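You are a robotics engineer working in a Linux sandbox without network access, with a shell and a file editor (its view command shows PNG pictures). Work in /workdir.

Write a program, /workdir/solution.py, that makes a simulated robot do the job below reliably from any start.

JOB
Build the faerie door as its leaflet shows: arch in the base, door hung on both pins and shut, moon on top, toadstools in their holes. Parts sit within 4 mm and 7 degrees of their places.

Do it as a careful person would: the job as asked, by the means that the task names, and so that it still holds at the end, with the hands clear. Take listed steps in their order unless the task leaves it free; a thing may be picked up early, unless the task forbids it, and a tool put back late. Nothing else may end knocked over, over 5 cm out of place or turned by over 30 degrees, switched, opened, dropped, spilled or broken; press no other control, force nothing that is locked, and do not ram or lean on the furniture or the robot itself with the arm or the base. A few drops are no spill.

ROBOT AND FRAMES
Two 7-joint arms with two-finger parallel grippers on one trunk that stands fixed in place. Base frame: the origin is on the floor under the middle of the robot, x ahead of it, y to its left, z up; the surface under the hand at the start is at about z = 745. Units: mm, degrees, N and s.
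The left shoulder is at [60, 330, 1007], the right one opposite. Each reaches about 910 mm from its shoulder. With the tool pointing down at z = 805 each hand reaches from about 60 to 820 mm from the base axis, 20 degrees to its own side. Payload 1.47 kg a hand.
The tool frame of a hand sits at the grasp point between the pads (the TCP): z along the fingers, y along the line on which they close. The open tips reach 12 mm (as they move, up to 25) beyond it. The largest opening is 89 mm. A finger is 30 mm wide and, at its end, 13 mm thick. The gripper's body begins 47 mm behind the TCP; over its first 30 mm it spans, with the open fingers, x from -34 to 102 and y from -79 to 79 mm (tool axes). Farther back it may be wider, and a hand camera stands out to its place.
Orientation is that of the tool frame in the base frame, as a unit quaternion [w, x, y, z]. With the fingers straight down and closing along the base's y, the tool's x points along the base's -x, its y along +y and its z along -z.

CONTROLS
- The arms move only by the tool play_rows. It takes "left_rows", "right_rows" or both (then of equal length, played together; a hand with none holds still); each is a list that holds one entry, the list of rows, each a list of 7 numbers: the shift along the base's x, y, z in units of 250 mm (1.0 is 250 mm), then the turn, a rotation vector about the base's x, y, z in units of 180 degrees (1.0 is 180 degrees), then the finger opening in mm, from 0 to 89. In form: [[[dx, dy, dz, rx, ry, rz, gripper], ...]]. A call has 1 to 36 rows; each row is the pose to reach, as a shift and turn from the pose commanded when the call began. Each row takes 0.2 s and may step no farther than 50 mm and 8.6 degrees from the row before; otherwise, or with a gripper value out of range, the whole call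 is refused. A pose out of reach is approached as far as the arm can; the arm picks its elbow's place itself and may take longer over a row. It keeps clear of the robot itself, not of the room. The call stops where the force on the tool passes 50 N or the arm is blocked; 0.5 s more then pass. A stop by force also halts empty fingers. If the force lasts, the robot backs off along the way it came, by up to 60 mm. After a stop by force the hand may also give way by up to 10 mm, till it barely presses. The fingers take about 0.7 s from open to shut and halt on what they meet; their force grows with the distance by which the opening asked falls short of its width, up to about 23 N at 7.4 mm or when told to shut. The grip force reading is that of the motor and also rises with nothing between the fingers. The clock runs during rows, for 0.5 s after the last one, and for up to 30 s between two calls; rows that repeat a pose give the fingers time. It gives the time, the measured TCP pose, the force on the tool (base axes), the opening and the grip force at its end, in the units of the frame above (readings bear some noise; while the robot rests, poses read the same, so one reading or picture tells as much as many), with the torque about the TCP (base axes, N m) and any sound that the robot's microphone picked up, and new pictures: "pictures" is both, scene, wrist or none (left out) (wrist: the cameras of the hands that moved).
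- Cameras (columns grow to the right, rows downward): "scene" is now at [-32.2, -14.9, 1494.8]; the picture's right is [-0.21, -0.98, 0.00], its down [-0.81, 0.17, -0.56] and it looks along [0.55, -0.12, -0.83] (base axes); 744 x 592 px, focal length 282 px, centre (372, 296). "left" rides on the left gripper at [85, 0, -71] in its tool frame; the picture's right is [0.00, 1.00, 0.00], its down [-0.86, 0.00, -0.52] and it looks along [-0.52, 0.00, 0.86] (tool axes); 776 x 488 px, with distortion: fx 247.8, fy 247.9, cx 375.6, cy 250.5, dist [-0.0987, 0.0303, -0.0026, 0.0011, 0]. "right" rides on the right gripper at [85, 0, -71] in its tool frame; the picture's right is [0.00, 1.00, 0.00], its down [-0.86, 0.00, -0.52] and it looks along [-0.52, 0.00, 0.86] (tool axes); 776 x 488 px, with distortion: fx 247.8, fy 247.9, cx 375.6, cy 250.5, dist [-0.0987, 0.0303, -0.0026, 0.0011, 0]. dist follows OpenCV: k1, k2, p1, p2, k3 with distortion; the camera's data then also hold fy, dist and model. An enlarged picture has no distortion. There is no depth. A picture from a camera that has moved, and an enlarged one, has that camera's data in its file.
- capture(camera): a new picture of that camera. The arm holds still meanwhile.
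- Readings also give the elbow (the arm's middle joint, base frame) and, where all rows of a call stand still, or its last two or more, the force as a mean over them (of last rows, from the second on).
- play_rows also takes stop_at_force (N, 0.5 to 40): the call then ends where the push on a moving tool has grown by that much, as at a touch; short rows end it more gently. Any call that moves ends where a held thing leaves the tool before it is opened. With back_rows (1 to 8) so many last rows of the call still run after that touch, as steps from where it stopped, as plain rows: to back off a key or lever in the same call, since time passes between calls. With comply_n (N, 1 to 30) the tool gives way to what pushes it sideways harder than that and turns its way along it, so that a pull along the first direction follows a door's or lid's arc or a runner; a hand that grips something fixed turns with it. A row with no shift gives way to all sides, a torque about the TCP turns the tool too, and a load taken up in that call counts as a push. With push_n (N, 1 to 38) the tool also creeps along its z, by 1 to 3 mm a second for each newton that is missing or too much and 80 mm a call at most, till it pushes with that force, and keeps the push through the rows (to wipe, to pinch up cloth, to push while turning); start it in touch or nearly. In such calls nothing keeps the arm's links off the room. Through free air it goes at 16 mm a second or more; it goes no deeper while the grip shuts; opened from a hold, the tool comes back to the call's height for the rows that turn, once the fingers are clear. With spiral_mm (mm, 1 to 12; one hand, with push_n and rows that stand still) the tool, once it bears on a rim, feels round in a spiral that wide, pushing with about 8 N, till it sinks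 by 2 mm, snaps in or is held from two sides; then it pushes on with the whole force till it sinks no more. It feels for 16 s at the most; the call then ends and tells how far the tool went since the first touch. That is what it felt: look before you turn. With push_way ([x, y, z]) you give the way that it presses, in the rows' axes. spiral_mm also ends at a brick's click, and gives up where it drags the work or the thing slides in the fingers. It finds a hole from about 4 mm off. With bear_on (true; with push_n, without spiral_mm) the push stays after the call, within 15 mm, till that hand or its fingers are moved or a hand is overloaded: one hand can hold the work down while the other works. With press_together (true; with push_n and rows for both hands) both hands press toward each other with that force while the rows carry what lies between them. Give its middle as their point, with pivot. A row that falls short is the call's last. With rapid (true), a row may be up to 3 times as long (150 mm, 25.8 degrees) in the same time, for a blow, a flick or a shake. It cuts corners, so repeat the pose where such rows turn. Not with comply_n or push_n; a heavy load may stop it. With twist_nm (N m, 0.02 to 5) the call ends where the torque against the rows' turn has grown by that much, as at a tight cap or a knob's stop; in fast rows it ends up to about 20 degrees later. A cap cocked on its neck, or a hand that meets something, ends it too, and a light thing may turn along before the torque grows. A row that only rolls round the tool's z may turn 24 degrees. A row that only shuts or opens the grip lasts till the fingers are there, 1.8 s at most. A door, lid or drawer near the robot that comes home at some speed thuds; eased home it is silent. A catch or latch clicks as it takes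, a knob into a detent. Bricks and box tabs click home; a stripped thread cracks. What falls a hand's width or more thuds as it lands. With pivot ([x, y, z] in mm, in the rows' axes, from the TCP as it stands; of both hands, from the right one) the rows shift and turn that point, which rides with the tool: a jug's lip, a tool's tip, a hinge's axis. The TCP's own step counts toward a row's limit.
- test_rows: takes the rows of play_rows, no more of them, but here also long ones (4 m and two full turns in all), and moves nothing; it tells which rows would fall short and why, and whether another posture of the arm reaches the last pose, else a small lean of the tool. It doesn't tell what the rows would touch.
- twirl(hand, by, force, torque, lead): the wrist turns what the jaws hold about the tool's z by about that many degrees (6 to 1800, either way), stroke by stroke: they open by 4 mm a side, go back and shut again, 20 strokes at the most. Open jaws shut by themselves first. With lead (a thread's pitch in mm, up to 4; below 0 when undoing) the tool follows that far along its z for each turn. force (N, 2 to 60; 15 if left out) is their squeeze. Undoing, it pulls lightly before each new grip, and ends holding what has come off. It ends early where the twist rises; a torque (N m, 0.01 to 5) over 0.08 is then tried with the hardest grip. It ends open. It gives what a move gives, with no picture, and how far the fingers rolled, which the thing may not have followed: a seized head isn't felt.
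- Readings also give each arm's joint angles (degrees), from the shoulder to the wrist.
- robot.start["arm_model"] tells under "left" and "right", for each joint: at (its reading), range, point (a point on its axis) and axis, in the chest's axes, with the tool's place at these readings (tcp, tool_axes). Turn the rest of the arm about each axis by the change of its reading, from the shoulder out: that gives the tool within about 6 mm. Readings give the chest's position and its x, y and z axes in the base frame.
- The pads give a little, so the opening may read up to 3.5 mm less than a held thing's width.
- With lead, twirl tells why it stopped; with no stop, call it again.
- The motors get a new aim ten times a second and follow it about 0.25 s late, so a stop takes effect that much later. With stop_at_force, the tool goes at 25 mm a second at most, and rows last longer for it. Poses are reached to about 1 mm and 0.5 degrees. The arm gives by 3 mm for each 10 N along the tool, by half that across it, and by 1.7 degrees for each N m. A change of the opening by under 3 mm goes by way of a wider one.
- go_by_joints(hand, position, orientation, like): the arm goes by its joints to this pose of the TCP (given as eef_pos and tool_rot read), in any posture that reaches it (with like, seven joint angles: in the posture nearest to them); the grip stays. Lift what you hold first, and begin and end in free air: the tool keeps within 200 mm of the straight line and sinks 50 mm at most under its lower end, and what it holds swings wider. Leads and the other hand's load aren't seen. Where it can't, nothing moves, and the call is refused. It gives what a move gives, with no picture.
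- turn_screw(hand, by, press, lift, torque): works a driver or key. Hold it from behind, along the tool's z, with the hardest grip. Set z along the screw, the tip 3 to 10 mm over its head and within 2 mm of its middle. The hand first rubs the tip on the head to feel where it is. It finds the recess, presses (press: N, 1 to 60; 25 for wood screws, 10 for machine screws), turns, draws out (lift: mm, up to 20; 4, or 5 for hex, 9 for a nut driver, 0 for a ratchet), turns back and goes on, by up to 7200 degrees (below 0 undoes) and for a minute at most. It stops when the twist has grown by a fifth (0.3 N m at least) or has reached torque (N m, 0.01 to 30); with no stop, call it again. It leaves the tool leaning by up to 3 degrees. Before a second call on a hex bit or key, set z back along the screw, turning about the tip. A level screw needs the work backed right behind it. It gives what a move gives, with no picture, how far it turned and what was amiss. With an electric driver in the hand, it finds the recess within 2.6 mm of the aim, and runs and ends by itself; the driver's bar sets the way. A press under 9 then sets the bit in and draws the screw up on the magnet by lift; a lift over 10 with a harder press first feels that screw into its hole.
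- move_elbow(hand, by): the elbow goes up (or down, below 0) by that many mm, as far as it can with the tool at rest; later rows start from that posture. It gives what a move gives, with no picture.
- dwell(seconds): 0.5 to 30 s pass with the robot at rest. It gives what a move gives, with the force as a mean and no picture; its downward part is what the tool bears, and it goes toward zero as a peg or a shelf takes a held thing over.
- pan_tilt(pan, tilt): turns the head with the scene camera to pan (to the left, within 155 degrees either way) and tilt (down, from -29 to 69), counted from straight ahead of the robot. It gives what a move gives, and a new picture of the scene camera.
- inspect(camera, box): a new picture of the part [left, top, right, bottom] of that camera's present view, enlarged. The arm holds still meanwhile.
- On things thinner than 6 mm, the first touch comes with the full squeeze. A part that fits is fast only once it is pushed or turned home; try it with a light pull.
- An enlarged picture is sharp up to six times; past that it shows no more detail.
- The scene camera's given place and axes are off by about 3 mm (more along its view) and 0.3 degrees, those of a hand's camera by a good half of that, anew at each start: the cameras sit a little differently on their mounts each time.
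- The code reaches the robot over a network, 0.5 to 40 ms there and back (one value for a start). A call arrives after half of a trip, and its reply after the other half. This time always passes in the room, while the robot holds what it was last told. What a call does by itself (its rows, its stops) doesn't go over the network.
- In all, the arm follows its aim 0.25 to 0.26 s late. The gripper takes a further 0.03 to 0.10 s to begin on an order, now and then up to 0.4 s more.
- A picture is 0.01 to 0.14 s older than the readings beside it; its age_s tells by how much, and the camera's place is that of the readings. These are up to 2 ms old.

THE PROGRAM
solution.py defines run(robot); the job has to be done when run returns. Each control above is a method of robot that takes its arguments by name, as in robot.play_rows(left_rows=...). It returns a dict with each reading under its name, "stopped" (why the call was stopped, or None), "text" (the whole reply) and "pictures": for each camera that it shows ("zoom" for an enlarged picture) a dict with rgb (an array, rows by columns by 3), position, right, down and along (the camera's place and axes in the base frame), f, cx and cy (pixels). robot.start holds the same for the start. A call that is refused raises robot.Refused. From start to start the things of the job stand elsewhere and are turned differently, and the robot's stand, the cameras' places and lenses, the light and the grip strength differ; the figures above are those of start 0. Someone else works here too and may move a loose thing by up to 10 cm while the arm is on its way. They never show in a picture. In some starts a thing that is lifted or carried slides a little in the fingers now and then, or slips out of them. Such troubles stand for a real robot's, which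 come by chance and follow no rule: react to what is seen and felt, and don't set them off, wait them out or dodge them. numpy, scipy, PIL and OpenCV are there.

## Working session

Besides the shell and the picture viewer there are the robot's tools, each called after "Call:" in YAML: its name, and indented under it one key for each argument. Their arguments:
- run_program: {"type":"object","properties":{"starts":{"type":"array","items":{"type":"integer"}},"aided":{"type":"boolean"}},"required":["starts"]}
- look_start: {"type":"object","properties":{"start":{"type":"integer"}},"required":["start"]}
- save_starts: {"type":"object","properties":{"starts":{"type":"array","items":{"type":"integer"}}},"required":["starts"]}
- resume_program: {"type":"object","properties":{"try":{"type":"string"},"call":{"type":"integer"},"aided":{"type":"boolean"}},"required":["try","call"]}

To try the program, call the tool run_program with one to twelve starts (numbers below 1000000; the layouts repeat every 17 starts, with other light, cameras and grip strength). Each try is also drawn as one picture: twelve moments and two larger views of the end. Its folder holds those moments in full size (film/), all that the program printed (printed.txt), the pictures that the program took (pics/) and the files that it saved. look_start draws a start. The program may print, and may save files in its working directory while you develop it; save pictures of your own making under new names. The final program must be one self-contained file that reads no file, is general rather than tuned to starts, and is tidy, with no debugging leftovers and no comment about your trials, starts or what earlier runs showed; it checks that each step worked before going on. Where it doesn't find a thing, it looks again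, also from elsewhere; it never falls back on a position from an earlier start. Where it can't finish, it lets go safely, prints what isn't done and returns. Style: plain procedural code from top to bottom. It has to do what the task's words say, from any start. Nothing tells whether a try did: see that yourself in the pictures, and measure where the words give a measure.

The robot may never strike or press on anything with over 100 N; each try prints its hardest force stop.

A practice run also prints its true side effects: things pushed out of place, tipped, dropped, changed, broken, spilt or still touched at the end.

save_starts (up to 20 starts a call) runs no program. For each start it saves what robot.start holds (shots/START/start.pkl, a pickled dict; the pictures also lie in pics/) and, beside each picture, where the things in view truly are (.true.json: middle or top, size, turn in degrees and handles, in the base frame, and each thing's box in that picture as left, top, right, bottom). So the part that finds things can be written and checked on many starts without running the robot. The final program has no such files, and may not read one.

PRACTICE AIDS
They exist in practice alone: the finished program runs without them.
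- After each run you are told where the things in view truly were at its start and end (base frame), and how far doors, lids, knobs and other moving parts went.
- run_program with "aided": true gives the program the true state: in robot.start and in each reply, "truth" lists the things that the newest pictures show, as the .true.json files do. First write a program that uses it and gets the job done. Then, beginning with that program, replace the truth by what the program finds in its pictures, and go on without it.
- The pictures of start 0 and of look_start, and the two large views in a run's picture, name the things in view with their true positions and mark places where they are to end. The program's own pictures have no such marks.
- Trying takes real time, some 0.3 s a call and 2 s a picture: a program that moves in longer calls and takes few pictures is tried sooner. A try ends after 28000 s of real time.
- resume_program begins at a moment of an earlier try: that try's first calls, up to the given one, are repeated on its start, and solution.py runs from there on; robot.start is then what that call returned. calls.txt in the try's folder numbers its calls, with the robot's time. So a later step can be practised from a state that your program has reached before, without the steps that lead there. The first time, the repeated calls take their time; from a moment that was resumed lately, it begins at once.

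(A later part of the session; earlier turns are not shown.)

```bash
cd /workdir && python3 dev/stat.py 031 500; for d in runs/031_*; do echo == $d; grep -E "play [lr] .* q \[.*\] 3 [a-zA-Z]" $d/log.txt | grep -vE "play [lr] [0-9] " | cut -c1-230 | head -12; done | head -120
```

```text
031_start100 survey |arch:l(0,0,0) ok[2.7] |door:l(0,0,0) ok[2.5] shut_door |moon:r(2,0,180) ok[2.5] |red:l(0,-70,0) !!the red left the fingers survey |red:l(0,-50,0) !!the red left the fingers survey |red:l(1,-130,180) toboard slid(3mm,0d) slid(4mm,2d) ok[2.] |red:l(0,-40,180) ok[2.2] survey |red:r(0,-50,0) MISS[15.2] ok[2.4] |purple:l(0,0,180) ok[14. 3.1] left[]
031_start85 survey |arch:r(0,0,0) ok[2.6] |door:r(0,0,0) ok[2.1] shut_door |moon:r(2,0,0) !!the moon left the fingers survey |moon:r(2,-50,0) slid(4mm,3d) MISS[10.7] ok[1.9] |red:r(0,-10,0) ok[2.6] |purple:r(0,10,0) !!the purple is not where it was survey |purple:l(0,-40,0) ok[14.1 2.3] left[]
031_start86 survey |arch:l(0,0,0) MISS[16.2] ok[2.4] |door:l(0,0,0) ok[2.9] shut_door |moon:l(2,0,180) ok[2.3] |red:r(0,0,0) ok[2.5] |purple:r(0,0,180) ok[2.7] left[]
031_start87 survey |arch:r(0,0,0) ok[2.7] |door:r(0,0,0) slid(26mm,7d) ok[3.2] shut_door |moon:r(2,0,180) !!the moon left the fingers survey |purple:r(0,20,0) !!the purple is not where it was |purple:r(0,-40,0) toboard ok[2.4] |moon:r(2,-90,0) toboard ok[2.8] |moon:l(2,-60,180) ok[2.8] |red:r(0,10,0) MISS[15.5] ok[2.9] |purple:r(0,-10,0) ok[2.6] left[]
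031_start88 survey |arch:l(0,0,0) ok[2.5] |door:r(0,0,0) slid(19mm,1d) ok[2.9] shut_door |moon:l(1,0,180) slid(3mm,0d) ok[5.4 5.4] |red:r(0,0,180) ok[2.6] |purple:r(0,0,0) ok[2.3] left[]
031_start89 survey |arch:l(0,0,0) ok[2.4] |door:l(0,0,0) ok[2.9] shut_door |moon:l(2,0,180) ok[2.8] |red:r(0,0,180) slid(3mm,2d) ok[1.7] |purple:r(0,0,180) ok[2.3] left[]
031_start90 survey |arch:r(0,0,0) ok[2.8] |door:r(0,0,0) !!the door left the fingers survey |door:l(0,0,0) ok[3.2] shut_door |moon:r(2,-70,0) ok[2.] |red:r(0,0,0) ok[3.4] |purple:r(0,0,180) ok[2.3] left[]
031_start91 survey |arch:r(0,0,0) ok[2.3] |door:r(0,0,0) ok[3.3] shut_door |red:r(1,-80,180) toboard slid(4mm,4d) ok[3.4] |moon:l(0,-50,180) toboard slid(5mm,2d) ok[2.6] |moon:r(2,0,0) ok[2.2] |red:r(0,-30,180) ok[1.7] |purple:r(0,-10,180) ok[2.2] left[]
031_start92 survey |arch:l(0,0,0) ok[2.2] |door:r(0,0,0) slid(6mm,1d) ok[2.3] shut_door |moon:r(2,0,0) ok[2.5] |red:r(0,0,0) !!the red is not where it was survey |red:r(0,-50,180) slid(4mm,4d) MISS[15.6] ok[15.7 S-14.7] |purple:r(0,0,0) ok[2.3] left[]
031_start93 survey |arch:r(0,0,0) ok[2.6] |door:r(0,0,0) ok[10.6 2.6] shut_door |moon:r(1,0,180) ok[2.3] |red:r(0,0,180) ok[2.9] |purple:r(0,-10,180) slid(2mm,4d) MISS[15.] ok[2.9] left[]
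== runs/031_start100
 64  116s     play l 14 <502.2,-94.2,905.4 yaw25.8 z(-0.002,-0.005,-1.00)> e [-0.6 -0.7  2.7] 0.3 F [ 0.1  1.  -0.6] w 15.7 q [40 30  5 85 -2 64 71] 3 ose now lies on the row's line, as far along as the tool got 
104  168s     play l 15 <500.2,-28.2,886.8 yaw-44.9 z(0.008,-0.015,-1.00)> e [-0.9  0.5  2.5] 0.1 F [ 0.4 -0.6  0.8] w 5.8 q [ 16  24  26 101 -12  56   2] 3 ose now lies on the row's line, as far along as the tool got 
152  244s     play r 10 <502.0,-94.2,954.5 yaw116.2 z(-0.013,0.007,-1.00)> e [1.4 0.3 2.5] 0.2 F [-1.   0.1  0.3] w 39.6 q [ 22   7   6 110   0  63 -88] 3 ose now lies on the row's line, as far along as the tool got 
268  428s    play l 39 <417.1,-67.2,872.5 yaw-104.3 z(-0.158,-0.623,-0.77)> e [-83.4  82.1 -61.7] 83.6 F [-0.2 -0.4  0.3] w 10.8 q [ 10  17  54 135 -59  58 -42] 3 ose now lies on the row's line, as far along as the tool got 
284  450s     play l 15 <417.5,-66.5,833.0 yaw-104.1 z(-0.157,-0.623,-0.77)> e [-0.6  0.7  2.2] 0.2 F [ 0.1 -0.5  0.2] w 10.6 q [   3   22   38  126   52   30 -111] 3 ose now lies on the row's line, as far along as the tool got 
330  520s     play r 15 <412.9,-70.2,832.4 yaw156.0 z(0.682,-0.303,-0.67)> e [ 0.9  0.4 15.2] 0.3 F [ 0.  -0.3  0. ] w 46.0 q [ 45   6  10 140 -72  51 -45] 3 ose now lies on the row's line, as far along as the tool got 
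343  532s     play r 15 <412.6,-70.3,832.4 yaw155.9 z(0.687,-0.306,-0.66)> e [-0.2  0.2  2.4] 0.0 F [0.5 0.7 0.2] w 46.0 q [ 44   8  10 141 -74  51 -42] 3 ose now lies on the row's line, as far along as the tool got 
383  591s     play l 15 <543.3,-6.4,820.5 yaw75.9 z(0.014,0.004,-1.00)> e [-0.2  0.9 14. ] 0.3 F [ 0.2  0.  -0.7] w 35.4 q [ 29  31   7  98  -5  51 114] 3 ose now lies on the row's line, as far along as the tool got 
== runs/031_start85
 66  176s     play r 14 <457.1,-314.3,906.2 yaw168.5 z(-0.008,0.014,-1.00)> e [-0.   0.1  2.6] 0.3 F [-0.1  0.8  0.3] w 15.6 q [   3   -9   -1  137    1   53 -167] 3 ose now lies on the row's line, as far along as the tool got 
105  245s     play r 15 <416.4,-366.0,888.2 yaw97.6 z(-0.006,0.003,-1.00)> e [-0.2 -0.4  2.1] 0.1 F [-0.2 -0.1  0.7] w 6.3 q [  -8  -15    2  146    1   49 -104] 3 ose now lies on the row's line, as far along as the tool got 
182  369s     play r 10 <459.6,-288.8,962.3 yaw75.7 z(-0.132,-0.721,-0.68)> e [ 0.1 -0.1 10.7] 0.2 F [-0.2 -0.3  0.8] w 39.5 q [ 38   7 -12 114 -35  91 -41] 3 ose now lies on the row's line, as far along as the tool got 
193  386s     play r 10 <459.7,-289.3,962.3 yaw74.3 z(-0.121,-0.718,-0.69)> e [0.4 0.2 1.9] 0.4 F [ 0.2 -0.2  0.3] w 39.5 q [ 38   7 -11 116 -35  89 -39] 3 ose now lies on the row's line, as far along as the tool got 
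231  460s     play r 15 <511.2,-383.9,833.1 yaw-21.7 z(-0.151,0.050,-0.99)> e [ 0.1 -0.4  2.6] 0.3 F [-0.9  0.8  0.1] w 46.6 q [ 32  18 -41 121  16  56   2] 3 ose now lies on the row's line, as far along as the tool got 
296  563s     play l 15 <363.7,-351.1,823.8 yaw139.1 z(0.447,-0.415,-0.79)> e [ 1.1 -0.6 14.1] 0.3 F [ 2.2 -1.8 -0.9] w 34.4 q [  63   46    4   85  -51   22 -112] 3 ose now lies on the row's line, as far along as the tool got 
== runs/031_start86
 64  167s     play l 14 <468.2,-87.3,906.4 yaw99.3 z(-0.005,-0.006,-1.00)> e [-0.7 -1.1 16.2] 0.1 F [0.5 0.4 0. ] w 15.8 q [ 47  24  -1  93   1  63 144] 3 ose now lies on the row's line, as far along as the tool got 
 75  182s     play l 14 <467.9,-87.1,906.3 yaw99.3 z(-0.005,-0.006,-1.00)> e [0.7 0.3 2.4] 0.3 F [-0.1 -0.3  0. ] w 15.5 q [ 47  24  -1  94   1  61 144] 3 ose now lies on the row's line, as far along as the tool got 
114  245s     play l 15 <405.0,-70.3,886.3 yaw28.9 z(0.009,0.004,-1.00)> e [0.4 0.3 2.9] 0.3 F [ 0.6 -0.6 -0.2] w 6.1 q [ 26  17  26 110 -10  54  85] 3 ose now lies on the row's line, as far along as the tool got 
165  325s     play l 11 <467.3,-87.2,951.8 yaw-170.6 z(-0.013,-0.002,-1.00)> e [ 1.7 -0.3  2.3] 0.1 F [-0.2 -0.1  1. ] w 39.6 q [  36   24   12   88   -4   69 -122] 3 ose now lies on the row's line, as far along as the tool got 
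205  384s     play r 15 <421.3,-164.0,832.4 yaw-170.7 z(-0.000,-0.010,-1.00)> e [ 0.3 -0.8  2.5] 0.3 F [-0.8  0.6  0.7] w 47.7 q [  24   -1    1  142    0   39 -164] 3 ose now lies on the row's line, as far along as the tool got 
240  446s     play r 15 <396.5,-23.9,819.2 yaw129.4 z(-0.009,-0.004,-1.00)> e [ 1.  -0.1  2.7] 0.3 F [-0.6 -0.1  0.6] w 35.0 q [  8  13  34 130 -11  41 -80] 3 ose now lies on the row's line, as far along as the tool got 
== runs/031_start87
 62  170s     play r 14 <525.1,-286.4,905.8 yaw83.4 z(-0.006,-0.005,-1.00)> e [-0.   0.2  2.7] 0.4 F [ 0.1 -0.1  0. ] w 15.7 q [ -2   4   8 123  -1  54 -78] 3 ose now lies on the row's line, as far along as the tool got 
105  234s     play r 15 <466.9,-253.4,912.9 yaw13.8 z(-0.112,-0.037,-0.99)> e [-0.2 -0.6  3.2] 0.3 F [-0.2 -0.4  0.2] w 6.2 q [  5  -2   6 127  -1  62  -2] 3 ose now lies on the row's line, as far along as the tool got 
193  408s     play r 13 <355.4,-339.5,810.4 yaw-26.1 z(-0.552,0.283,-0.78)> e [ 0.5 -1.1  2.4] 0.3 F [-0.3 -0.4  1. ] w 35.7 q [-25  13  15 131   8  73  12] 3 ose now lies on the row's line, as far along as the tool got 
262  532s     play l 10 <501.7,-283.4,955.3 yaw-6.4 z(0.862,-0.093,-0.50)> e [1.2 0.  2.8] 0.2 F [-0.7 -0.9  1.4] w 39.9 q [ 63  42   2  76 -74  52 104] 3 ose now lies on the row's line, as far along as the tool got 
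298  582s     play r 15 <459.4,-349.0,832.6 yaw73.5 z(0.043,0.177,-0.98)> e [ 0.4  0.3 15.5] 0.1 F [ 0.3  0.1 -0.7] w 46.4 q [ 16  -3 -23 142  14  40 -91] 3 ose now lies on the row's line, as far along as the tool got 
309  594s     play r 15 <459.5,-349.3,832.3 yaw73.4 z(0.035,0.175,-0.98)> e [-0.3  0.1  2.9] 0.3 F [ 0.  -0.4  0.6] w 46.4 q [ 16  -1 -23 142  16  39 -93] 3 ose now lies on the row's line, as far along as the tool got 
343  647s     play r 15 <473.6,-204.5,821.5 yaw93.5 z(-0.003,-0.158,-0.99)> e [-0.1 -0.5  2.6] 0.1 F [-0.3 -0.3  1.2] w 34.8 q [ 30   8 -10 133 -10  43 -66] 3 ose now lies on the row's line, as far along as the tool got 
== runs/031_start88
 66  124s     play l 14 <478.9,-162.3,905.6 yaw-53.3 z(-0.009,-0.002,-1.00)> e [ 0.2 -0.   2.5] 0.1 F [ 0.3  0.7 -0.3] w 15.5 q [ 39  40  15  72 -10  70   2] 3 ose now lies on the row's line, as far along as the tool got 
109  186s     play r 15 <543.4,-147.8,905.0 yaw-123.7 z(-0.030,-0.012,-1.00)> e [-0.2 -0.   2.9] 0.1 F [-0.9 -0.2  0. ] w 6.1 q [ 42  15 -23 110   6  59 140] 3 ose now lies on the row's line, as far along as the tool got 
153  274s     play l 10 <479.3,-162.9,954.3 yaw-53.2 z(-0.005,0.008,-1.00)> e [-0.2 -0.4  5.4] 0.3 F [ 0.2 -0.2  0.6] w 10.8 q [46 38  6 64 -4 78 -1] 3 ose now lies on the row's line, as far along as the tool got 
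193  331s     play r 15 <484.3,-73.6,833.2 yaw36.8 z(-0.003,0.011,-1.00)> e [ 0.1 -0.2  2.6] 0.2 F [-0.3 -0.5 -0.3] w 46.2 q [ 29  15   2 122   0  43  -6] 3 ose now lies on the row's line, as far along as the tool got 
== runs/031_start89
 64  141s     play l 14 <564.8,-18.9,907.3 yaw171.3 z(-0.000,0.005,-1.00)> e [ 0.7 -0.1  2.4] 0.4 F [-0.3 -0.5  0. ] w 16.1 q [  18   33   23   84  -14   66 -146] 3 ose now lies on the row's line, as far along as the tool got 
103  203s     play l 15 <530.3,-72.9,887.4 yaw101.9 z(0.000,-0.012,-1.00)> e [-0.3  0.   2.9] 0.3 F [0.1 0.4 0.4] w 5.9 q [ 30  33  14  85  -8  62 147] 3 ose now lies on the row's line, as far along as the tool got 
144  270s     play l 11 <565.1,-18.8,952.4 yaw81.0 z(0.007,0.008,-1.00)> e [-0.6 -0.5  2.8] 0.1 F [-0.2  0.1 -0.3] w 39.6 q [ 18  31  23  80 -13  72 123] 3 ose now lies on the row's line, as far along as the tool got 
185  332s     play r 15 <623.9,-85.4,834.1 yaw81.5 z(0.006,-0.007,-1.00)> e [-0.6  0.   1.7] 0.4 F [-1.4 -0.4  0. ] w 46.2 q [ 25  35  -2  90   1  54 -58] 3 ose now lies on the row's line, as far along as the tool got 
219  387s     play r 15 <482.4,-67.4,820.5 yaw81.8 z(0.010,0.015,-1.00)> e [-0.1  0.2  2.3] 0.2 F [0.4 0.1 0.4] w 35.5 q [ 42  17 -11 122   5  41 -54] 3 ose now lies on the row's line, as far along as the tool got 
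== runs/031_start90
 71  143s     play r 15 <531.4,-177.9,906.7 yaw135.3 z(0.002,0.005,-1.00)> e [-0.6  0.3  2.8] 0.2 F [ 0.2  0.  -1.2] w 16.3 q [  13    8    5  117   -1   55 -117] 3 ose now lies on the row's line, as far along as the tool got 
141  247s     play l 15 <469.7,-200.7,887.8 yaw65.5 z(0.008,0.001,-1.00)> e [-0.2 -0.5  3.2] 0.1 F [0.8 0.4 0.4] w 6.1 q [ 47  45   9  64  -7  71 121] 3 ose now lies on the row's line, as far along as the tool got 
192  336s     play r 11 <514.5,-193.8,955.2 yaw-134.9 z(0.630,0.662,-0.41)> e [0.4 0.8 2. ] 0.3 F [0.4 0.1 0.9] w 39.7 q [ 35 -14 -28 149 111  34  41] 3 ose now lies on the row's line, as far along as the tool got 
227  399s     play r 15 <539.6,-265.7,832.7 yaw-94.7 z(-0.012,0.001,-1.00)> e [-0.3 -0.   3.4] 0.3 F [-0.5 -0.7  1.3] w 46.9 q [ 34  15 -28 123  10  45  95] 3 ose now lies on the row's line, as far along as the tool got 
260  448s     play r 15 <436.2,-168.4,820.7 yaw45.3 z(0.005,0.014,-1.00)> e [ 0.  -1.5  2.3] 0.3 F [ 0.3 -0.6 -0.9] w 35.6 q [ 40   2 -17 141   2  36 -24] 3 ose now lies on the row's line, as far along as the tool got 
== runs/031_start91
 71  179s     play r 15 <654.3,-193.3,907.6 yaw112.2 z(-0.004,-0.011,-1.00)> e [ 0.2 -0.3  2.3] 0.3 F [ 1.2 -0.7  0.2] w 15.7 q [ 10  30   4  85  -3  65 -97] 3 ose now lies on the row's line, as far along as the tool got 
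107  237s     play r 15 <589.8,-192.2,885.9 yaw41.7 z(-0.002,0.004,-1.00)> e [0.1 0.1 3.3] 0.3 F [-0.8  0.1  0.6] w 6.0 q [ 20  19  -7 105   3  56 -30] 3 ose now lies on the row's line, as far along as the tool got 
253  517s     play r 15 <625.2,-282.6,833.0 yaw62.2 z(0.231,0.446,-0.86)> e [0.4 0.  1.7] 0.4 F [1.  0.4 0.6] w 46.2 q [   1   23   -4  115   49   39 -103] 3 ose now lies on the row's line, as far along as the tool got 
286  568s     play r 15 <570.3,-147.6,819.3 yaw-57.9 z(0.102,-0.145,-0.98)> e [-0.6  0.7  2.2] 0.1 F [ 0.6 -0.5 -0.2] w 35.6 q [ 10  24  14 112 -22  44  96] 3 ose now lies on the row's line, as far along as the tool got 
== runs/031_start92
 67  139s     play l 14 <583.0,-78.9,906.1 yaw-88.7 z(0.003,0.004,-1.00)> e [0.2 0.5 2.2] 0.2 F [ 0.7  0.1 -0.2] w 15.8 q [ 27  44  19  65 -14  73 -44] 3 ose now lies on the row's line, as far along as the tool got 
116  220s     play r 15 <648.4,-120.0,890.6 yaw-178.9 z(-0.011,0.007,-1.00)> e [ 0.7 -0.2  2.3] 0.2 F [-0.1 -0.4 -0.1] w 5.9 q [   0   37   26   80  -17   67 -152] 3 ose now lies on the row's line, as far along as the tool got 
155  287s     play r 11 <583.4,-78.2,952.2 yaw-178.7 z(-0.015,0.005,-1.00)> e [0.4 0.3 2.5] 0.1 F [-0.4 -0.4  0.2] w 39.6 q [  -2   27   35   88  -15   71 -146] 3 ose now lies on the row's line, as far along as the tool got 
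218  398s     play r 15 <635.0,-2.0,838.1 yaw-57.9 z(0.369,-0.615,-0.70)> e [ 0.3 -0.1 15.6] 0.4 F [0. 0. 1.] w 47.2 q [ 46  55  -3  62 -43  80 117] 3 ose now lies on the row's line, as far along as the tool got 
230  411s     play r 15 <634.9,-1.6,837.9 yaw-57.8 z(0.374,-0.619,-0.69)> e [-0.1  0.2 15.7] 0.3 F [-0.1 -0.1 -0.1] w 47.2 q [ 46  55  -3  62 -43  80 116] 3 ose now lies on the row's line, as far along as the tool got 
268  477s     play r 15 <645.6,-151.4,818.0 yaw1.3 z(0.010,0.021,-1.00)> e [0.  0.2 2.3] 0.4 F [-0.9  0.4 -0.7] w 34.5 q [ -4  38  26  92 -19  53  26] 3 ose now lies on the row's line, as far along as the tool got 
== runs/031_start93
 65  135s     play r 15 <521.2,-266.8,906.2 yaw82.5 z(-0.008,-0.003,-1.00)> e [-0.1  0.4  2.6] 0.2 F [-0.3 -0.2  0.5] w 15.7 q [ 13   4  -5 123   0  54 -75] 3 ose now lies on the row's line, as far along as the tool got 
101  186s     play r 15 <464.9,-231.9,887.5 yaw12.4 z(0.006,0.005,-1.00)> e [ 0.2  0.4 10.6] 0.3 F [-0.1 -1.2  0.2] w 5.9 q [ 20  -5  -6 135   0  50   1] 3 ose now lies on the row's line, as far along as the tool got 
142  268s     play r 11 <521.1,-264.9,955.3 yaw82.5 z(-0.009,0.006,-1.00)> e [-0.1 -0.5  2.3] 0.2 F [-0.2  0.4  1.6] w 10.8 q [-38   0  46 118   0  62 -75] 3 ose now lies on the row's line, as far along as the tool got 
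176  332s     play r 15 <454.3,-326.3,833.2 yaw-7.3 z(0.011,0.015,-1.00)> e [-0.1 -0.5  2.9] 0.1 F [ 0.3 -0.1 -0.3] w 46.9 q [-33  -2  33 144   4  38   5] 3 ose now lies on the row's line, as far along as the tool got 
213  402s     play r 15 <470.8,-183.9,820.3 yaw-87.6 z(0.014,-0.083,-1.00)> e [ 0.1 -0.6 15. ] 0.4 F [-0.6  0.  -0.1] w 34.9 q [-31  10  53 133 -18  43 123] 3 ose now lies on the row's line, as far along as the tool got 
225  416s     play r 15 <470.8,-184.2,820.3 yaw-87.6 z(0.014,-0.079,-1.00)> e [-0.4 -0.1  2.9] 0.1 F [-0.2 -1.2  0.2] w 34.9 q [-29  12  51 134 -21  42 124] 3 ose now lies on the row's line, as far along as the tool got 
```

```bash
cd /workdir && awk '$1>=168 && $1<=345' runs/031_start100/log.txt | grep -v "^ *[0-9]* *[0-9]*s *plan_move" | cut -c1-215 | sed 's/ose now lies on the row.s line, as far along as the tool got/STOP/' | head -170
```

```text
168  272s    play l 35 <631.0,128.4,835.3 yaw179.2 z(-0.046,0.249,-0.97)> e [1.4 0.  0.5] 0.4 F [-0.5 -0.5 -0.5] w 62.0 q [   6   44   26   79  -31   73 -143]   
169  274s    measure red [#66] <567.7,151.7,751.7 yaw88.3 z(0.954,-0.102,0.28)> sure 0.53 moved [0.4 0.2] 
170  274s    play l 1 <630.1,130.9,825.6 yaw179.0 z(-0.045,0.250,-0.97)> e [-0.9  0.   0.3] 0.4 F [ 0.3 -0.2  1.2] w 62.0 q [   5   44   26   81  -31   71 -142]   
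171  274s    play l 1 <630.1,130.9,825.6 yaw179.0 z(-0.045,0.250,-0.97)> e [ 0.4 -0.2  0.1] 0.2 F [ 0.1 -0.6  1.3] w 62.0 q [   6   44   26   80  -31   72 -142]   
172  276s    play l 12 <628.0,142.7,779.7 yaw179.0 z(-0.045,0.250,-0.97)> e [ 0.2 -0.3 -1.8] 0.5 F [0.6 0.6 0.2] w 62.0 q [   5   47   24   83  -33   66 -140] 4  
173  276s    play l 1 <628.0,142.7,779.7 yaw179.0 z(-0.045,0.250,-0.97)> e [ 0.2 -0.   0.1] 0.4 F [-0.1  0.5  0. ] w 62.0 q [   4   46   24   84  -33   65 -141] 4  
174  277s    play l 6 <628.2,142.7,779.8 yaw178.9 z(-0.046,0.245,-0.97)> e [0.  0.  0.3] 0.0 F [-0.5  1.3 -0.3] w 47.7 q [   4   46   24   84  -33   65 -141]   
175  278s    play l 11 <628.2,142.7,805.1 yaw178.9 z(-0.046,0.245,-0.97)> e [-0.2  0.3  0.2] 0.0 F [ 0.3 -0.6 -0.9] w 47.7 q [   4   44   25   84  -32   68 -142]   
175  278s   put left goal(base<68.0,-26.0,13.0 yaw-120.0 z(0.000,0.000,1.00)>) 
178  281s    hold red #67 [0.58, 0.47] shift [ 0.   0.1 -0.9] turn [0.1 1.8 0. ] [0.54, 0.54] 
179  287s    !! put the red left the fingers
179  287s   recover 
180  288s    play l 9 <501.9,59.0,1018.1 yaw176.5 z(0.378,0.544,-0.75)> e [ 1.   0.1 -1. ] 0.1 F [ 0.2  0.7 -0.1] w 0.0 q [  24   14   28   99  -46   86 -113]   
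180  288s   locate red 
180  288s    survey 
181  291s     play l 34 <458.9,82.6,1011.5 yaw-30.0 z(0.000,0.000,-1.00)> e [-0.7  0.4  1.1] 0.3 F [ 0.4  0.  -0.1] w 88.8 q [ 14  -2  17 112   0  70   2]   
183  295s     play l 24 <468.9,-51.5,993.2 yaw60.0 z(-0.129,-0.224,-0.97)> e [-0.2 -0.8 -0.8] 0.2 F [ 0.5  0.1 -0.5] w 88.8 q [22 15 17 96 11 67 95]   
185  299s     play l 35 <373.6,-108.0,993.2 yaw-120.0 z(0.129,0.224,-0.97)> e [0.1 0.3 1.4] 0.2 F [-0.6 -0.1  0.6] w 88.8 q [ 29  22  39  88 -26  85 -49]   
186  300s     measure base [#70,#71,#72] <488.5,-65.8,754.4 yaw-154.2 z(-0.000,0.000,1.00)> sure 0.73 moved [0.7 0. ] 
186  300s     measure board [#70,#71,#72] <422.7,-19.7,745.3 yaw-91.1 z(-0.000,-0.000,1.00)> sure 0.38 moved [0.3 0. ] 
187  301s     play l 3 <371.1,-112.3,1014.6 yaw-119.8 z(0.128,0.223,-0.97)> e [0.7 0.8 0.6] 0.0 F [ 0.2 -0.8 -1. ] w 88.8 q [ 30  23  39  84 -26  88 -49]   
190  306s     align base [ 1.5 -1.  -0.8] [-0.04, -0.08, -0.14] 0.67
190  306s     measure leaflet [#73] <736.6,207.9,745.0 yaw-89.5 z(-0.000,0.000,1.00)> sure 0.30 moved [1.5 0.1] 
190  306s     measure door [#70,#71,#72,#73] <497.1,-83.9,785.0 yaw-153.3 z(-0.011,-0.013,1.00)> sure 0.54 moved [0.7 0.3] 
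190  307s     search red -> [<493.7,110.1,772.7 yaw84.5 z(-0.997,0.041,0.07)>,0.56] (0.9s)
190  307s     measure purple [#70,#71,#72,#73] <232.4,-173.0,744.8 yaw59.2 z(0.010,0.001,1.00)> sure 0.64 moved [4.9 6.1] 
190  307s     measure moon [#70,#71,#72,#73] <501.8,-95.3,920.4 yaw-154.9 z(0.015,0.015,1.00)> sure 0.59 moved [0.8 1.5] 
190  308s     measure arch [#70,#71,#72,#73] <501.9,-94.5,768.0 yaw-154.3 z(-0.001,-0.007,1.00)> sure 0.66 moved [0.4 0.6] 
192  311s    play l 15 <443.4,142.0,911.6 yaw60.0 z(-0.129,-0.224,-0.97)> e [ 0.2  1.5 -0.6] 0.3 F [-0.1  0.3 -0.6] w 88.8 q [ 20  -2  -1 130  18  57  69]   
194  315s    play l 25 <457.8,98.2,911.6 yaw-30.0 z(-0.224,0.129,-0.97)> e [-0.4 -0.3  0.3] 0.4 F [0.6 0.  0.2] w 88.8 q [ 29  13   2 108   0  74   1]   
195  316s    measure red [#74,#75] <493.2,109.7,774.0 yaw84.3 z(-0.996,0.043,0.07)> sure 0.62 moved [1.4 0.1] 
195  316s    measure red [#74,#75] <367.7,113.1,776.7 yaw89.7 z(1.000,-0.018,0.02)> sure 0.16 moved [5.9 5.2] 
195  316s   locate -> True
195  318s   next_move red -> [red,left,grasp(0, -50, 0)c0<0.0,5.1,67.0 yaw90.0 z(0.000,-0.766,-0.64)>,goal(base<68.0,-26.0,13.0 yaw140.0 z(0.000,0.000,1.00)>)] (1.7s)
195  318s   take left red grasp(0, -50, 0)c0<0.0,5.1,67.0 yaw90.0 z(0.000,-0.766,-0.64)> 
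197  325s    play l 51 <392.6,114.0,831.6 yaw-2.5 z(0.584,-0.025,-0.81)> e [ 1.4  0.  -0.4] 0.2 F [-0.3 -0.4  0.7] w 62.1 q [ 34  -6  -1 155 -92  17 117]   
198  326s    measure red [#76] <492.5,110.0,774.0 yaw-92.3 z(-0.996,0.040,0.07)> sure 0.71 moved [0.7 0.2] 
199  326s    play l 1 <397.8,113.8,823.5 yaw-2.3 z(0.584,-0.023,-0.81)> e [-0.2 -1.  -0.1] 0.4 F [ 0.2 -0.7  0.2] w 62.1 q [ 34  -4  -1 154 -96  17 121]   
200  326s    play l 1 <397.8,113.8,823.5 yaw-2.3 z(0.584,-0.023,-0.81)> e [-0.2  0.6 -0.1] 0.2 F [ 0.4 -0.3 -0.5] w 62.1 q [ 34  -4  -1 154 -95  17 121]   
201  328s    play l 13 <426.2,112.7,784.0 yaw-2.3 z(0.584,-0.023,-0.81)> e [0.2 0.  0.7] 0.1 F [ 0.3 -0.1 -0.1] w 62.1 q [  33    8   -2  146 -111   17  136] 4  
202  329s    play l 6 <426.4,112.7,784.7 yaw-2.2 z(0.584,-0.022,-0.81)> e [-0.1  0.3 -0.1] 0.0 F [ 0.1  0.4 -0.3] w 47.7 q [  33    8   -2  146 -111   17  136]   
203  331s    play l 11 <426.3,113.0,809.6 yaw-2.2 z(0.584,-0.022,-0.81)> e [-1.6 -0.7 -0.2] 0.0 F [ 0.1  0.9 -0.5] w 47.7 q [  33    3   -2  148 -102   16  126]   
203  331s   put left goal(base<68.0,-26.0,13.0 yaw140.0 z(0.000,0.000,1.00)>) 
206  334s    hold red #77 [0.57, 0.62] shift [0.6 0.1 0.3] turn [ 0.1 -1.2 -0.1] [0.47, 0.47] 
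207  336s    !! put the red left the fingers
207  336s   recover 
208  338s    play l 13 <406.9,80.7,1029.8 yaw17.2 z(0.521,0.104,-0.85)> e [-2.2 -1.5 -0.1] 0.6 F [0.  0.1 0. ] w 0.2 q [ 43 -23   4 137 -32  53  80]   
208  338s   locate red 
208  338s    survey 
209  341s     play l 20 <423.1,201.1,993.2 yaw90.0 z(-0.000,-0.259,-0.97)> e [ 2.1  1.1 -1.2] 0.4 F [-0.8 -0.7 -0.2] w 88.4 q [ 32 -21 -18 134   9  62 101]   
212  348s     play l 58 <382.1,-141.5,1011.5 yaw180.0 z(0.000,0.000,-1.00)> e [ 1.7  0.7 -0.2] 0.2 F [-0.4  0.4  1.4] w 88.4 q [  60   19   -6   85    2   76 -126]   
214  352s     play l 25 <424.6,-120.5,993.2 yaw-90.0 z(0.000,0.259,-0.97)> e [-1.9  0.2 -1.2] 0.2 F [-0.6  0.1  0.3] w 88.4 q [ 68  35 -21  66   2  93 -41]   
215  353s     measure base [#80,#81,#82] <488.4,-66.2,754.4 yaw-154.3 z(-0.000,0.000,1.00)> sure 0.57 moved [0.4 0.1] 
215  353s     measure board [#80,#81,#82] <422.4,-19.6,745.3 yaw-91.1 z(-0.000,-0.000,1.00)> sure 0.30 moved [0.4 0. ] 
216  354s     play l 3 <422.7,-126.3,1014.5 yaw-90.2 z(0.000,0.258,-0.97)> e [-0.6  1.   1.8] 0.2 F [-0.2  0.1 -0.3] w 88.4 q [ 67  36 -21  59   2  98 -41]   
219  358s     align base [ 0.9 -0.4 -0.2] [-0.02, -0.03, 0.03] 0.67
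219  358s     measure leaflet [#83] <736.5,207.4,745.0 yaw-89.5 z(-0.000,0.000,1.00)> sure 0.29 moved [0.5 0. ] 
219  358s     search_flat leaflet -> [<736.0,207.5,745.3 yaw-89.5 z(-0.000,0.000,1.00)>,0.29] (0.1s)
219  358s     measure door [#80,#81,#82,#83] <496.6,-84.4,785.0 yaw-153.5 z(-0.009,-0.011,1.00)> sure 0.56 moved [0.5 0.6] 
219  359s     search red -> [<430.1,107.6,826.7 yaw-69.4 z(-0.133,-0.339,-0.93)>,0.58] (0.6s)
219  359s     measure purple [#80,#81,#82,#83] <231.7,-172.7,744.7 yaw59.2 z(0.025,-0.009,1.00)> sure 0.51 moved [0.8 1.1] 
219  359s     measure moon [#80,#81,#82,#83] <501.4,-95.7,921.8 yaw-153.5 z(0.001,0.011,1.00)> sure 0.52 moved [1.6 2.1] 
219  359s     measure arch [#80,#81,#82,#83] <501.8,-95.0,768.3 yaw-154.0 z(-0.007,-0.006,1.00)> sure 0.63 moved [0.3 0.5] 
221  363s    play l 15 <435.8,114.5,900.5 yaw60.0 z(-0.129,-0.224,-0.97)> e [ 1.1 -1.3 -0.7] 0.2 F [-0.1 -0.3  0.2] w 88.4 q [ 25  -1  -2 130  19  54  72]   
223  366s    play l 25 <450.3,70.8,900.5 yaw-30.0 z(-0.224,0.129,-0.97)> e [-0.5  1.6  0.6] 0.3 F [0.  0.5 0.4] w 88.4 q [ 28  15   6 107   0  73   4]   
224  367s    measure red [#84,#85] <430.5,108.7,827.9 yaw-69.4 z(-0.138,-0.341,-0.93)> sure 0.67 moved [1.7 0.3] 
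224  367s    measure red [#84,#85] <414.2,65.8,711.1 yaw-69.3 z(0.122,0.344,0.93)> sure 0.46 moved [4.1 0.7] 
224  367s   locate -> True
224  370s   next_move red -> [red,left,grasp(1, -130, 180)c20<0.0,7.0,16.4 yaw90.0 z(0.000,-0.766,0.64)>,goal(board<-66.6,-43.5,33.0 yaw30.0 z(0.500,-0.866,0.00)>)] (2.9s)
224  370s   take left red grasp(1, -130, 180)c20<0.0,7.0,16.4 yaw90.0 z(0.000,-0.766,0.64)> 
225  373s    play l 21 <415.9,72.8,863.6 yaw-112.1 z(0.179,0.441,-0.88)> e [ 0.4  0.8 -0.4] 0.1 F [ 0.  -0.3  0.1] w 28.2 q [ 33  12  15 122 -32  64 -46]   
226  374s    measure red [#86] <429.9,107.6,827.9 yaw-22.1 z(-0.138,-0.341,-0.93)> sure 0.61 moved [1.2 0. ] 
227  375s    play l 1 <417.1,76.1,854.8 yaw-112.1 z(0.179,0.441,-0.88)> e [ 0.3 -0.1  0.7] 0.1 F [ 0.1  0.4 -0.3] w 28.2 q [ 33  12  15 122 -32  63 -45]   
228  376s    play l 12 <425.2,96.0,815.2 yaw-112.1 z(0.179,0.441,-0.88)> e [-0.5 -0.4 -0.7] 0.4 F [ 0.7 -1.2  0. ] w 28.2 q [ 32  16  13 126 -36  57 -42] 4  
229  376s    play l 1 <425.2,96.0,815.2 yaw-112.1 z(0.179,0.441,-0.88)> e [-0.6 -0.5  0.1] 0.7 F [-0.3 -0.2  0.3] w 28.2 q [ 32  15  13 126 -36  56 -43] 4  
230  377s    play l 1 <425.2,96.0,815.2 yaw-112.1 z(0.179,0.441,-0.88)> e [ 0.5  0.6 -0.3] 0.2 F [ 0.   0.3 -0.2] w 28.2 q [ 32  16  13 126 -36  57 -43] 4  
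231  377s    play l 1 <425.2,96.0,815.2 yaw-112.1 z(0.179,0.441,-0.88)> e [ 0.  -0.5  0.8] 0.1 F [0.5 0.7 0.9] w 28.2 q [ 32  16  13 126 -36  57 -43] 4  
232  379s    play l 6 <425.2,95.5,816.0 yaw-112.1 z(0.177,0.442,-0.88)> e [ 0.1  0.2 -0.2] 0.4 F [ 0.8  0.  -0.2] w 14.0 q [ 32  15  13 126 -36  57 -42]   
233  381s    play l 11 <425.3,95.7,840.8 yaw-111.8 z(0.182,0.443,-0.88)> e [ 0.4  0.6 -0.5] 0.2 F [-0.8 -0.4  0.1] w 14.0 q [ 32  12  13 125 -34  60 -45]   
233  381s   put left goal(board<-66.6,-43.5,33.0 yaw30.0 z(0.500,-0.866,0.00)>) 
236  385s    hold red #87 [0.58, 0.64] shift [-1.8  0.4  2.8] turn [ 0.3 -0.3 -0.3] [0.43, 0.16, 0.06] 
237  390s    play l 35 <366.7,40.0,811.1 yaw-151.5 z(-0.568,-0.309,-0.76)> e [-0.2 -0.2  0.4] 0.2 F [-0.1 -0.2 -0.4] w 14.0 q [   7   23   22  120   27   64 -140] 3  
238  391s    play l 4 <366.7,40.0,811.1 yaw-151.5 z(-0.568,-0.309,-0.76)> e [-0.1 -0.1  0.4] 0.4 F [ 0.3  0.5 -0.4] w 14.0 q [   6   23   22  120   27   64 -141]   
239  392s    measure board [#90] <423.2,-19.3,745.3 yaw-91.1 z(-0.000,-0.000,1.00)> sure 0.73 moved [0.8 0.1] 
239  392s    measure board [#90] <423.2,-19.3,745.3 yaw-91.1 z(-0.000,-0.000,1.00)> sure 0.73 moved [0.8 0.1] 
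239  392s    line_up left goal(board<-66.6,-43.5,33.0 yaw30.0 z(0.500,-0.866,0.00)>) 
242  396s     hold red #91 [0.46, 0.63] shift [ 2.2 -0.1 -4.4] turn [-0.2 -1.7  0.2] [0.58, 0.58] 
243  397s     play l 4 <366.7,39.9,798.8 yaw-151.2 z(-0.586,-0.322,-0.74)> e [-0.2 -0.6  0.4] 0.3 F [-0.1  0.4 -0.1] w 14.0 q [   6   26   22  119   28   64 -141] 5  
246  400s     hold red #94 [0.49, 0.65] shift [ 0.3 -0.1 -0.6] turn [-0.  -0.3  0. ] [0.56, 0.56] 
247  401s     play l 3 <366.5,39.9,788.3 yaw-151.2 z(-0.590,-0.324,-0.74)> e [-0.4  0.7 -0.8] 0.2 F [-0.4 -0.7 -0.8] w 14.0 q [   6   28   22  120   28   63 -142] 5  
248  402s     play l 1 <366.5,39.9,788.3 yaw-151.2 z(-0.590,-0.324,-0.74)> e [-0.2 -0.1  0.2] 0.2 F [ 0.9 -0.3 -0.2] w 14.0 q [   6   27   22  120   28   63 -142] 5  
248  402s    lower left goal(board<-66.6,-43.5,33.0 yaw30.0 z(0.500,-0.866,0.00)>) False 
249  403s     play l 5 <366.5,39.9,781.8 yaw-151.2 z(-0.590,-0.324,-0.74)> e [ 0.7 -0.4  2. ] 0.7 F [-0.5  0.5  0.4] w 13.8 q [   6   29   22  118   27   63 -142] 3 ose now lies on the row's line, as far along as th
249  403s    lower -> True
249  403s    let_go left 
250  404s     play l 6 <367.2,39.5,783.8 yaw-150.7 z(-0.598,-0.320,-0.73)> e [0.  0.  0.1] 0.5 F [ 0.1 -0.7  0.1] w 27.6 q [   6   28   22  119   27   63 -142]   
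251  405s     play l 11 <400.9,57.5,825.2 yaw-150.7 z(-0.598,-0.320,-0.73)> e [-1.6  1.9 -0.8] 0.2 F [-0.5 -0.7  0.1] w 27.6 q [   4   27   21  113   25   72 -141]   
251  405s   locate red 
252  408s    play l 33 <295.3,31.0,912.9 yaw150.0 z(0.224,-0.129,-0.97)> e [ 1.6 -1.1  0.8] 0.4 F [-0.3 -0.2  0.3] w 89.0 q [  25  -25   29  152   10   37 -164]   
254  412s    play l 30 <309.8,-12.7,912.9 yaw-120.0 z(0.129,0.224,-0.97)> e [ 0.3 -0.2 -1.5] 0.1 F [ 0.1 -0.1 -0.6] w 89.0 q [  2   2  59 125 -16  63 -51]   
255  413s    measure red [#97,#98] <385.5,47.3,760.7 yaw-59.9 z(-0.830,-0.490,0.27)> sure 0.60 moved [17.5 15.2] 
255  413s    measure red [#97,#98] <277.6,-17.0,780.7 yaw-57.8 z(0.844,0.533,-0.06)> sure 0.12 moved [9.  4.7] 
255  413s   locate -> True
255  414s   next_move red -> [red,left,grasp(0, -40, 180)c0<0.0,4.3,67.8 yaw-90.0 z(0.000,-0.643,-0.77)>,goal(base<68.0,-26.0,13.0 yaw140.0 z(0.000,0.000,1.00)>)] (1.4s)
255  414s   take left red grasp(0, -40, 180)c0<0.0,4.3,67.8 yaw-90.0 z(0.000,-0.643,-0.77)> 
256  416s    play l 14 <302.5,-1.7,829.7 yaw-149.5 z(0.488,0.288,-0.82)> e [-1.2  0.9  0.2] 0.2 F [ 0.3  0.4 -0.2] w 61.8 q [ 12  15  59 134 -55  62 -41]   
257  417s    measure red [#99] <386.1,48.3,760.7 yaw-59.5 z(-0.830,-0.490,0.27)> sure 0.68 moved [1.2 0. ] 
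258  417s    play l 1 <308.0,2.2,821.4 yaw-149.5 z(0.488,0.288,-0.82)> e [ 0.3 -0.1  0.3] 0.2 F [0.7 0.  0.7] w 61.8 q [ 12  16  58 135 -57  61 -40]   
259  419s    play l 12 <330.9,15.7,782.9 yaw-149.5 z(0.488,0.288,-0.82)> e [-0.8 -1.   0.7] 0.4 F [-1.   0.7 -0.3] w 61.8 q [ 14  23  52 135 -67  59 -35] 4  
260  419s    play l 1 <330.9,15.7,782.9 yaw-149.5 z(0.488,0.288,-0.82)> e [ 0.5 -0.1  0.6] 0.3 F [-1.1 -0.5  0.1] w 61.8 q [ 13  22  52 135 -66  59 -36] 4  
261  419s    play l 1 <330.9,15.7,782.9 yaw-149.5 z(0.488,0.288,-0.82)> e [ 0.2  0.5 -0.4] 0.6 F [1.  0.4 0.1] w 61.8 q [ 13  22  51 135 -67  59 -34] 4  
262  420s    play l 1 <330.9,15.7,782.9 yaw-149.5 z(0.488,0.288,-0.82)> e [ 0.2 -0.5  1.2] 0.4 F [ 0.  -0.2 -0.2] w 61.8 q [ 13  22  52 135 -66  59 -36] 4  
263  421s    play l 6 <331.1,15.2,784.1 yaw-149.9 z(0.486,0.288,-0.82)> e [-0.2  0.2 -0.1] 0.2 F [-0.1  0.6 -0.8] w 46.3 q [ 13  22  52 135 -66  59 -36]   
264  423s    play l 11 <330.9,15.4,809.0 yaw-149.9 z(0.487,0.286,-0.83)> e [0.5 0.2 0.2] 0.3 F [-0.8 -0.3  3.1] w 16.5 q [ 10  17  54 136 -61  58 -40]   
264  423s   put left goal(base<68.0,-26.0,13.0 yaw140.0 z(0.000,0.000,1.00)>) 
267  426s    hold red #100 [0.46, 0.51] shift [0. 0. 0.] turn [0. 0. 0.] [0.04, 0.19, 0.2, 0.07] 
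268  428s    play l 39 <417.1,-67.2,872.5 yaw-104.3 z(-0.158,-0.623,-0.77)> e [-83.4  82.1 -61.7] 83.6 F [-0.2 -0.4  0.3] w 10.8 q [ 10  17  54 135 -59  58 -42] 3 ose now lies on the row's line, as far along as the 
269  429s    play l 4 <331.4,15.6,809.2 yaw-149.8 z(0.491,0.285,-0.82)> e [ 0.2 -0.9  0.8] 0.5 F [0.4 0.5 3.2] w 10.8 q [ 11  17  54 135 -61  58 -40]   
272  432s    hold red #103 [0.48, 0.5] shift [0. 0. 0.] turn [0. 0. 0.] [0.03, 0.0, 0.04, 0.0] 
274  441s    play l 39 <417.1,-67.2,872.5 yaw-104.3 z(-0.158,-0.623,-0.77)> e [-1.6 -0.4 -0.9] 0.3 F [-0.3  0.3 -0.7] w 10.8 q [-29  33  70 129  15  24 -84] 3  
275  442s    play l 4 <417.1,-67.2,872.5 yaw-104.3 z(-0.158,-0.623,-0.77)> e [ 0.4 -0.6 -0.1] 0.5 F [-0.8 -0.3 -0.5] w 10.6 q [-28  33  70 128  15  25 -83]   
277  443s    measure base [#106] <488.7,-65.4,754.3 yaw-154.1 z(-0.000,0.000,1.00)> sure 0.81 moved [0.9 0.1] 
277  443s    measure base [#106] <488.7,-65.4,754.3 yaw-154.1 z(-0.000,0.000,1.00)> sure 0.81 moved [0.9 0.1] 
277  443s    line_up left goal(base<68.0,-26.0,13.0 yaw140.0 z(0.000,0.000,1.00)>) 
280  446s     hold red #107 [0.45, 0.62] shift [0. 0. 0.] turn [0. 0. 0.] [0.02, 0.1] 
281  447s     play l 5 <417.5,-66.5,854.5 yaw-104.1 z(-0.157,-0.623,-0.77)> e [-0.4  0.6 -0.8] 0.4 F [-0.4  0.3 -0.5] w 10.6 q [   2   19   38  126   50   33 -109] 5  
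282  447s     play l 1 <417.5,-66.5,854.5 yaw-104.1 z(-0.157,-0.623,-0.77)> e [ 0.9 -0.1  1. ] 0.3 F [ 0.   0.4 -0.2] w 10.6 q [   2   19   38  126   51   33 -110] 5  
283  448s     play l 1 <417.5,-66.5,854.5 yaw-104.1 z(-0.157,-0.623,-0.77)> e [ 0.8 -0.4 -0.4] 0.4 F [0.1 0.3 0.1] w 10.6 q [   2   19   38  126   52   33 -110] 5  
283  448s    lower left goal(base<68.0,-26.0,13.0 yaw140.0 z(0.000,0.000,1.00)>) False 
284  450s     play l 15 <417.5,-66.5,833.0 yaw-104.1 z(-0.157,-0.623,-0.77)> e [-0.6  0.7  2.2] 0.2 F [ 0.1 -0.5  0.2] w 10.6 q [   3   22   38  126   52   30 -111] 3 ose now lies on the row's line, as far along as 
287  453s     hold red #110 [0.54, 0.56] shift [0. 0. 0.] turn [0. 0. 0.] [0.01, 0.07] 
287  453s    lower -> True
287  453s    let_go left 
288  454s     play l 6 <416.9,-65.8,835.2 yaw-104.3 z(-0.157,-0.622,-0.77)> e [-1.1 -0.1  0. ] 0.0 F [ 0.2 -0.2 -0.5] w 24.3 q [   3   21   38  126   52   30 -112]   
289  456s     play l 11 <425.7,-31.1,878.0 yaw-104.3 z(-0.157,-0.622,-0.77)> e [0.3 0.4 0.9] 0.0 F [-0.2  0.  -0.4] w 24.3 q [  -2   12   37  128   51   40 -110]   
289  456s   locate red 
290  459s    play l 28 <386.5,-56.0,966.7 yaw150.0 z(0.224,-0.129,-0.97)> e [ 0.7  0.9 -0.9] 0.3 F [-0.3  0.5 -0.6] w 88.8 q [   8   -3   43  124   -5   44 -156]   
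292  463s    play l 31 <401.0,-99.8,966.7 yaw-120.0 z(0.129,0.224,-0.97)> e [-0.2 -0.9 -0.7] 0.4 F [ 1.1 -0.5  0.6] w 88.8 q [ 30  24  34  89 -26  80 -51]   
293  464s    measure base [#113,#114] <488.4,-65.3,754.2 yaw-154.3 z(-0.000,0.000,1.00)> sure 0.62 moved [0.3 0.2] 
293  464s    measure base [#113,#114] <488.4,-65.3,754.2 yaw-154.3 z(-0.000,0.000,1.00)> sure 0.62 moved [0.3 0.2] 
293  464s    measure red [#113,#114] <415.3,-72.4,764.0 yaw-14.4 z(0.041,0.009,1.00)> sure 0.01 moved [3.4 2.5] 
293  464s    measure red [#113,#114] <417.0,-67.9,887.2 yaw-14.4 z(0.043,-0.060,-1.00)> sure 0.01 moved [8.4 4.3] 
293  464s    search red -> [<353.4,-55.7,759.1 yaw-109.7 z(0.647,-0.366,0.67)>,0.72] (0.3s)
293  464s    survey 
294  465s     play l 5 <396.8,-107.4,1015.0 yaw-120.3 z(0.132,0.224,-0.97)> e [-1.6 -1.2  1.3] 0.1 F [ 0.3 -0.3 -0.3] w 88.8 q [ 32  24  35  81 -26  88 -52]   
295  468s     play l 23 <446.4,68.4,1011.5 yaw-60.0 z(0.000,0.000,-1.00)> e [ 1.5 -0.1 -1.8] 0.3 F [-0.5  0.4 -0.5] w 88.8 q [ 11  -2  23 112   1  70 -27]   
297  471s     play l 26 <388.4,-160.1,1011.5 yaw-150.0 z(0.000,0.000,-1.00)> e [0.6 1.1 0.9] 0.3 F [0.4 0.  0.6] w 88.8 q [ 29  27  37  79 -16  80 -84]   
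299  475s     play l 33 <509.5,32.7,993.2 yaw30.0 z(-0.224,-0.129,-0.97)> e [-0.8 -0.1  0.3] 0.4 F [-0.3  0.1 -1.1] w 88.8 q [21 19  8 88 10 82 57]   
300  476s     measure base [#115,#116,#117] <488.6,-65.4,754.2 yaw-154.2 z(-0.000,0.000,1.00)> sure 0.74 moved [0.2 0.1] 
300  476s     measure board [#115,#116,#117] <423.3,-19.4,745.3 yaw-91.1 z(-0.000,-0.000,1.00)> sure 0.38 moved [0.1 0. ] 
301  477s     play l 3 <513.7,35.3,1014.5 yaw29.9 z(-0.229,-0.125,-0.97)> e [ 0.2  0.6 -0.2] 0.2 F [ 0.4 -0.2  0.3] w 88.8 q [21 20  8 84 10 85 57]   
304  480s     align base [ 0.4 -0.8  1. ] [-0.07, -0.08, -0.11] 0.69
304  480s     measure leaflet [#118] <735.8,208.7,745.0 yaw-89.4 z(-0.000,0.000,1.00)> sure 0.31 moved [1.5 0.1] 
304  480s     measure door [#115,#116,#117,#118] <497.3,-83.4,784.8 yaw-153.5 z(-0.018,-0.010,1.00)> sure 0.61 moved [0.7 0.5] 
304  480s     measure red [#115,#116,#117,#118] <354.2,-56.5,759.1 yaw-109.3 z(0.647,-0.355,0.67)> sure 0.54 moved [1.1 0.7] 
304  481s     measure purple [#115,#116,#117,#118] <233.0,-172.3,745.2 yaw59.2 z(0.017,-0.007,1.00)> sure 0.54 moved [1.4 0.5] 
304  481s     measure moon [#115,#116,#117,#118] <501.4,-95.2,920.8 yaw-155.8 z(0.016,0.030,1.00)> sure 0.55 moved [1.3 3.2] 
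304  481s     measure arch [#115,#116,#117,#118] <501.8,-94.0,767.5 yaw-154.2 z(-0.001,-0.008,1.00)> sure 0.63 moved [0.7 0.4] 
306  484s    play r 22 <397.5,-111.2,937.4 yaw-90.0 z(0.000,0.259,-0.97)> e [-0.  -0.1 -1.1] 0.4 F [ 0.4  0.6 -0.7] w 88.2 q [ 31 -16  -3 141  16  49 108]   
309  490s    play r 45 <411.5,-51.8,937.4 yaw60.0 z(-0.129,-0.224,-0.97)> e [-0.9 -0.9  2.2] 0.3 F [ 0.2  0.4 -0.7] w 88.2 q [ 39   8   2 110  -5  76 -18]   
310  491s    measure base [#119,#120] <488.1,-65.4,754.2 yaw-154.3 z(-0.000,0.000,1.00)> sure 0.68 moved [0.5 0.1] 
310  491s    measure base [#119,#120] <488.1,-65.4,754.2 yaw-154.3 z(-0.000,0.000,1.00)> sure 0.68 moved [0.5 0.1] 
310  491s    measure red [#119,#120] <353.4,-56.0,758.7 yaw-109.7 z(0.640,-0.365,0.68)> sure 0.59 moved [1.  0.7] 
310  491s    measure red [#119,#120] <435.4,-101.1,843.4 yaw-109.0 z(-0.660,0.350,-0.67)> sure 0.35 moved [2.7 0.9] 
310  491s   locate -> True
310  494s   next_move red -> [red,right,grasp(0, -50, 0)c0<0.0,5.1,67.0 yaw90.0 z(0.000,-0.766,-0.64)>,goal(base<68.0,-26.0,13.0 yaw-140.0 z(0.000,0.000,1.00)>)] (2.9s)
310  494s   take right red grasp(0, -50, 0)c0<0.0,5.1,67.0 yaw90.0 z(0.000,-0.766,-0.64)> 
311  498s    play r 32 <390.9,-77.4,866.3 yaw150.3 z(0.039,-0.022,-1.00)> e [ 2.3  1.  -1.1] 0.4 F [0.1 0.2 0.2] w 61.5 q [  36   -2    2  137   -4   43 -109]   
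312  499s    measure red [#121] <354.4,-56.4,758.7 yaw60.3 z(0.640,-0.364,0.68)> sure 0.79 moved [1.1 0. ] 
313  499s    play r 1 <392.4,-78.0,856.3 yaw150.3 z(0.039,-0.022,-1.00)> e [-0.7 -0.3 -0.1] 0.4 F [0.  0.1 0. ] w 61.5 q [  36   -1    2  138   -3   42 -110]   
```

```bash
cd /workdir && cat /tmp/v.py | head -30; python3 /tmp/v.py runs/031_start100 99 100 101 103 104 107 108 110 113
```

```text
import pickle,cv2,sys,numpy as np
exec(open('/workdir/dev/off.py').read())
run=sys.argv[1];ims=[]
for n in sys.argv[2:]:
    p=pickle.load(open(f'/workdir/runs/{run}/shots/{n}.pkl','rb'));im=cv2.imdecode(p['jpg'],1)[...,::-1].copy()
    cv2.putText(im,f"{n} {p['cam']}",(5,30),0,1,(0,255,255),2);ims.append(im)
sheet(ims,3,w=520,h=350)Traceback (most recent call last):
  File "/tmp/v.py", line 5, in <module>
    p=pickle.load(open(f'/workdir/runs/{run}/shots/{n}.pkl','rb'));im=cv2.imdecode(p['jpg'],1)[...,::-1].copy()
                  ~~~~^^^^^^^^^^^^^^^^^^^^^^^^^^^^^^^^^^^^^^^^^^^
FileNotFoundError: [Errno 2] No such file or directory: '/workdir/runs/runs/031_start100/shots/99.pkl'
```

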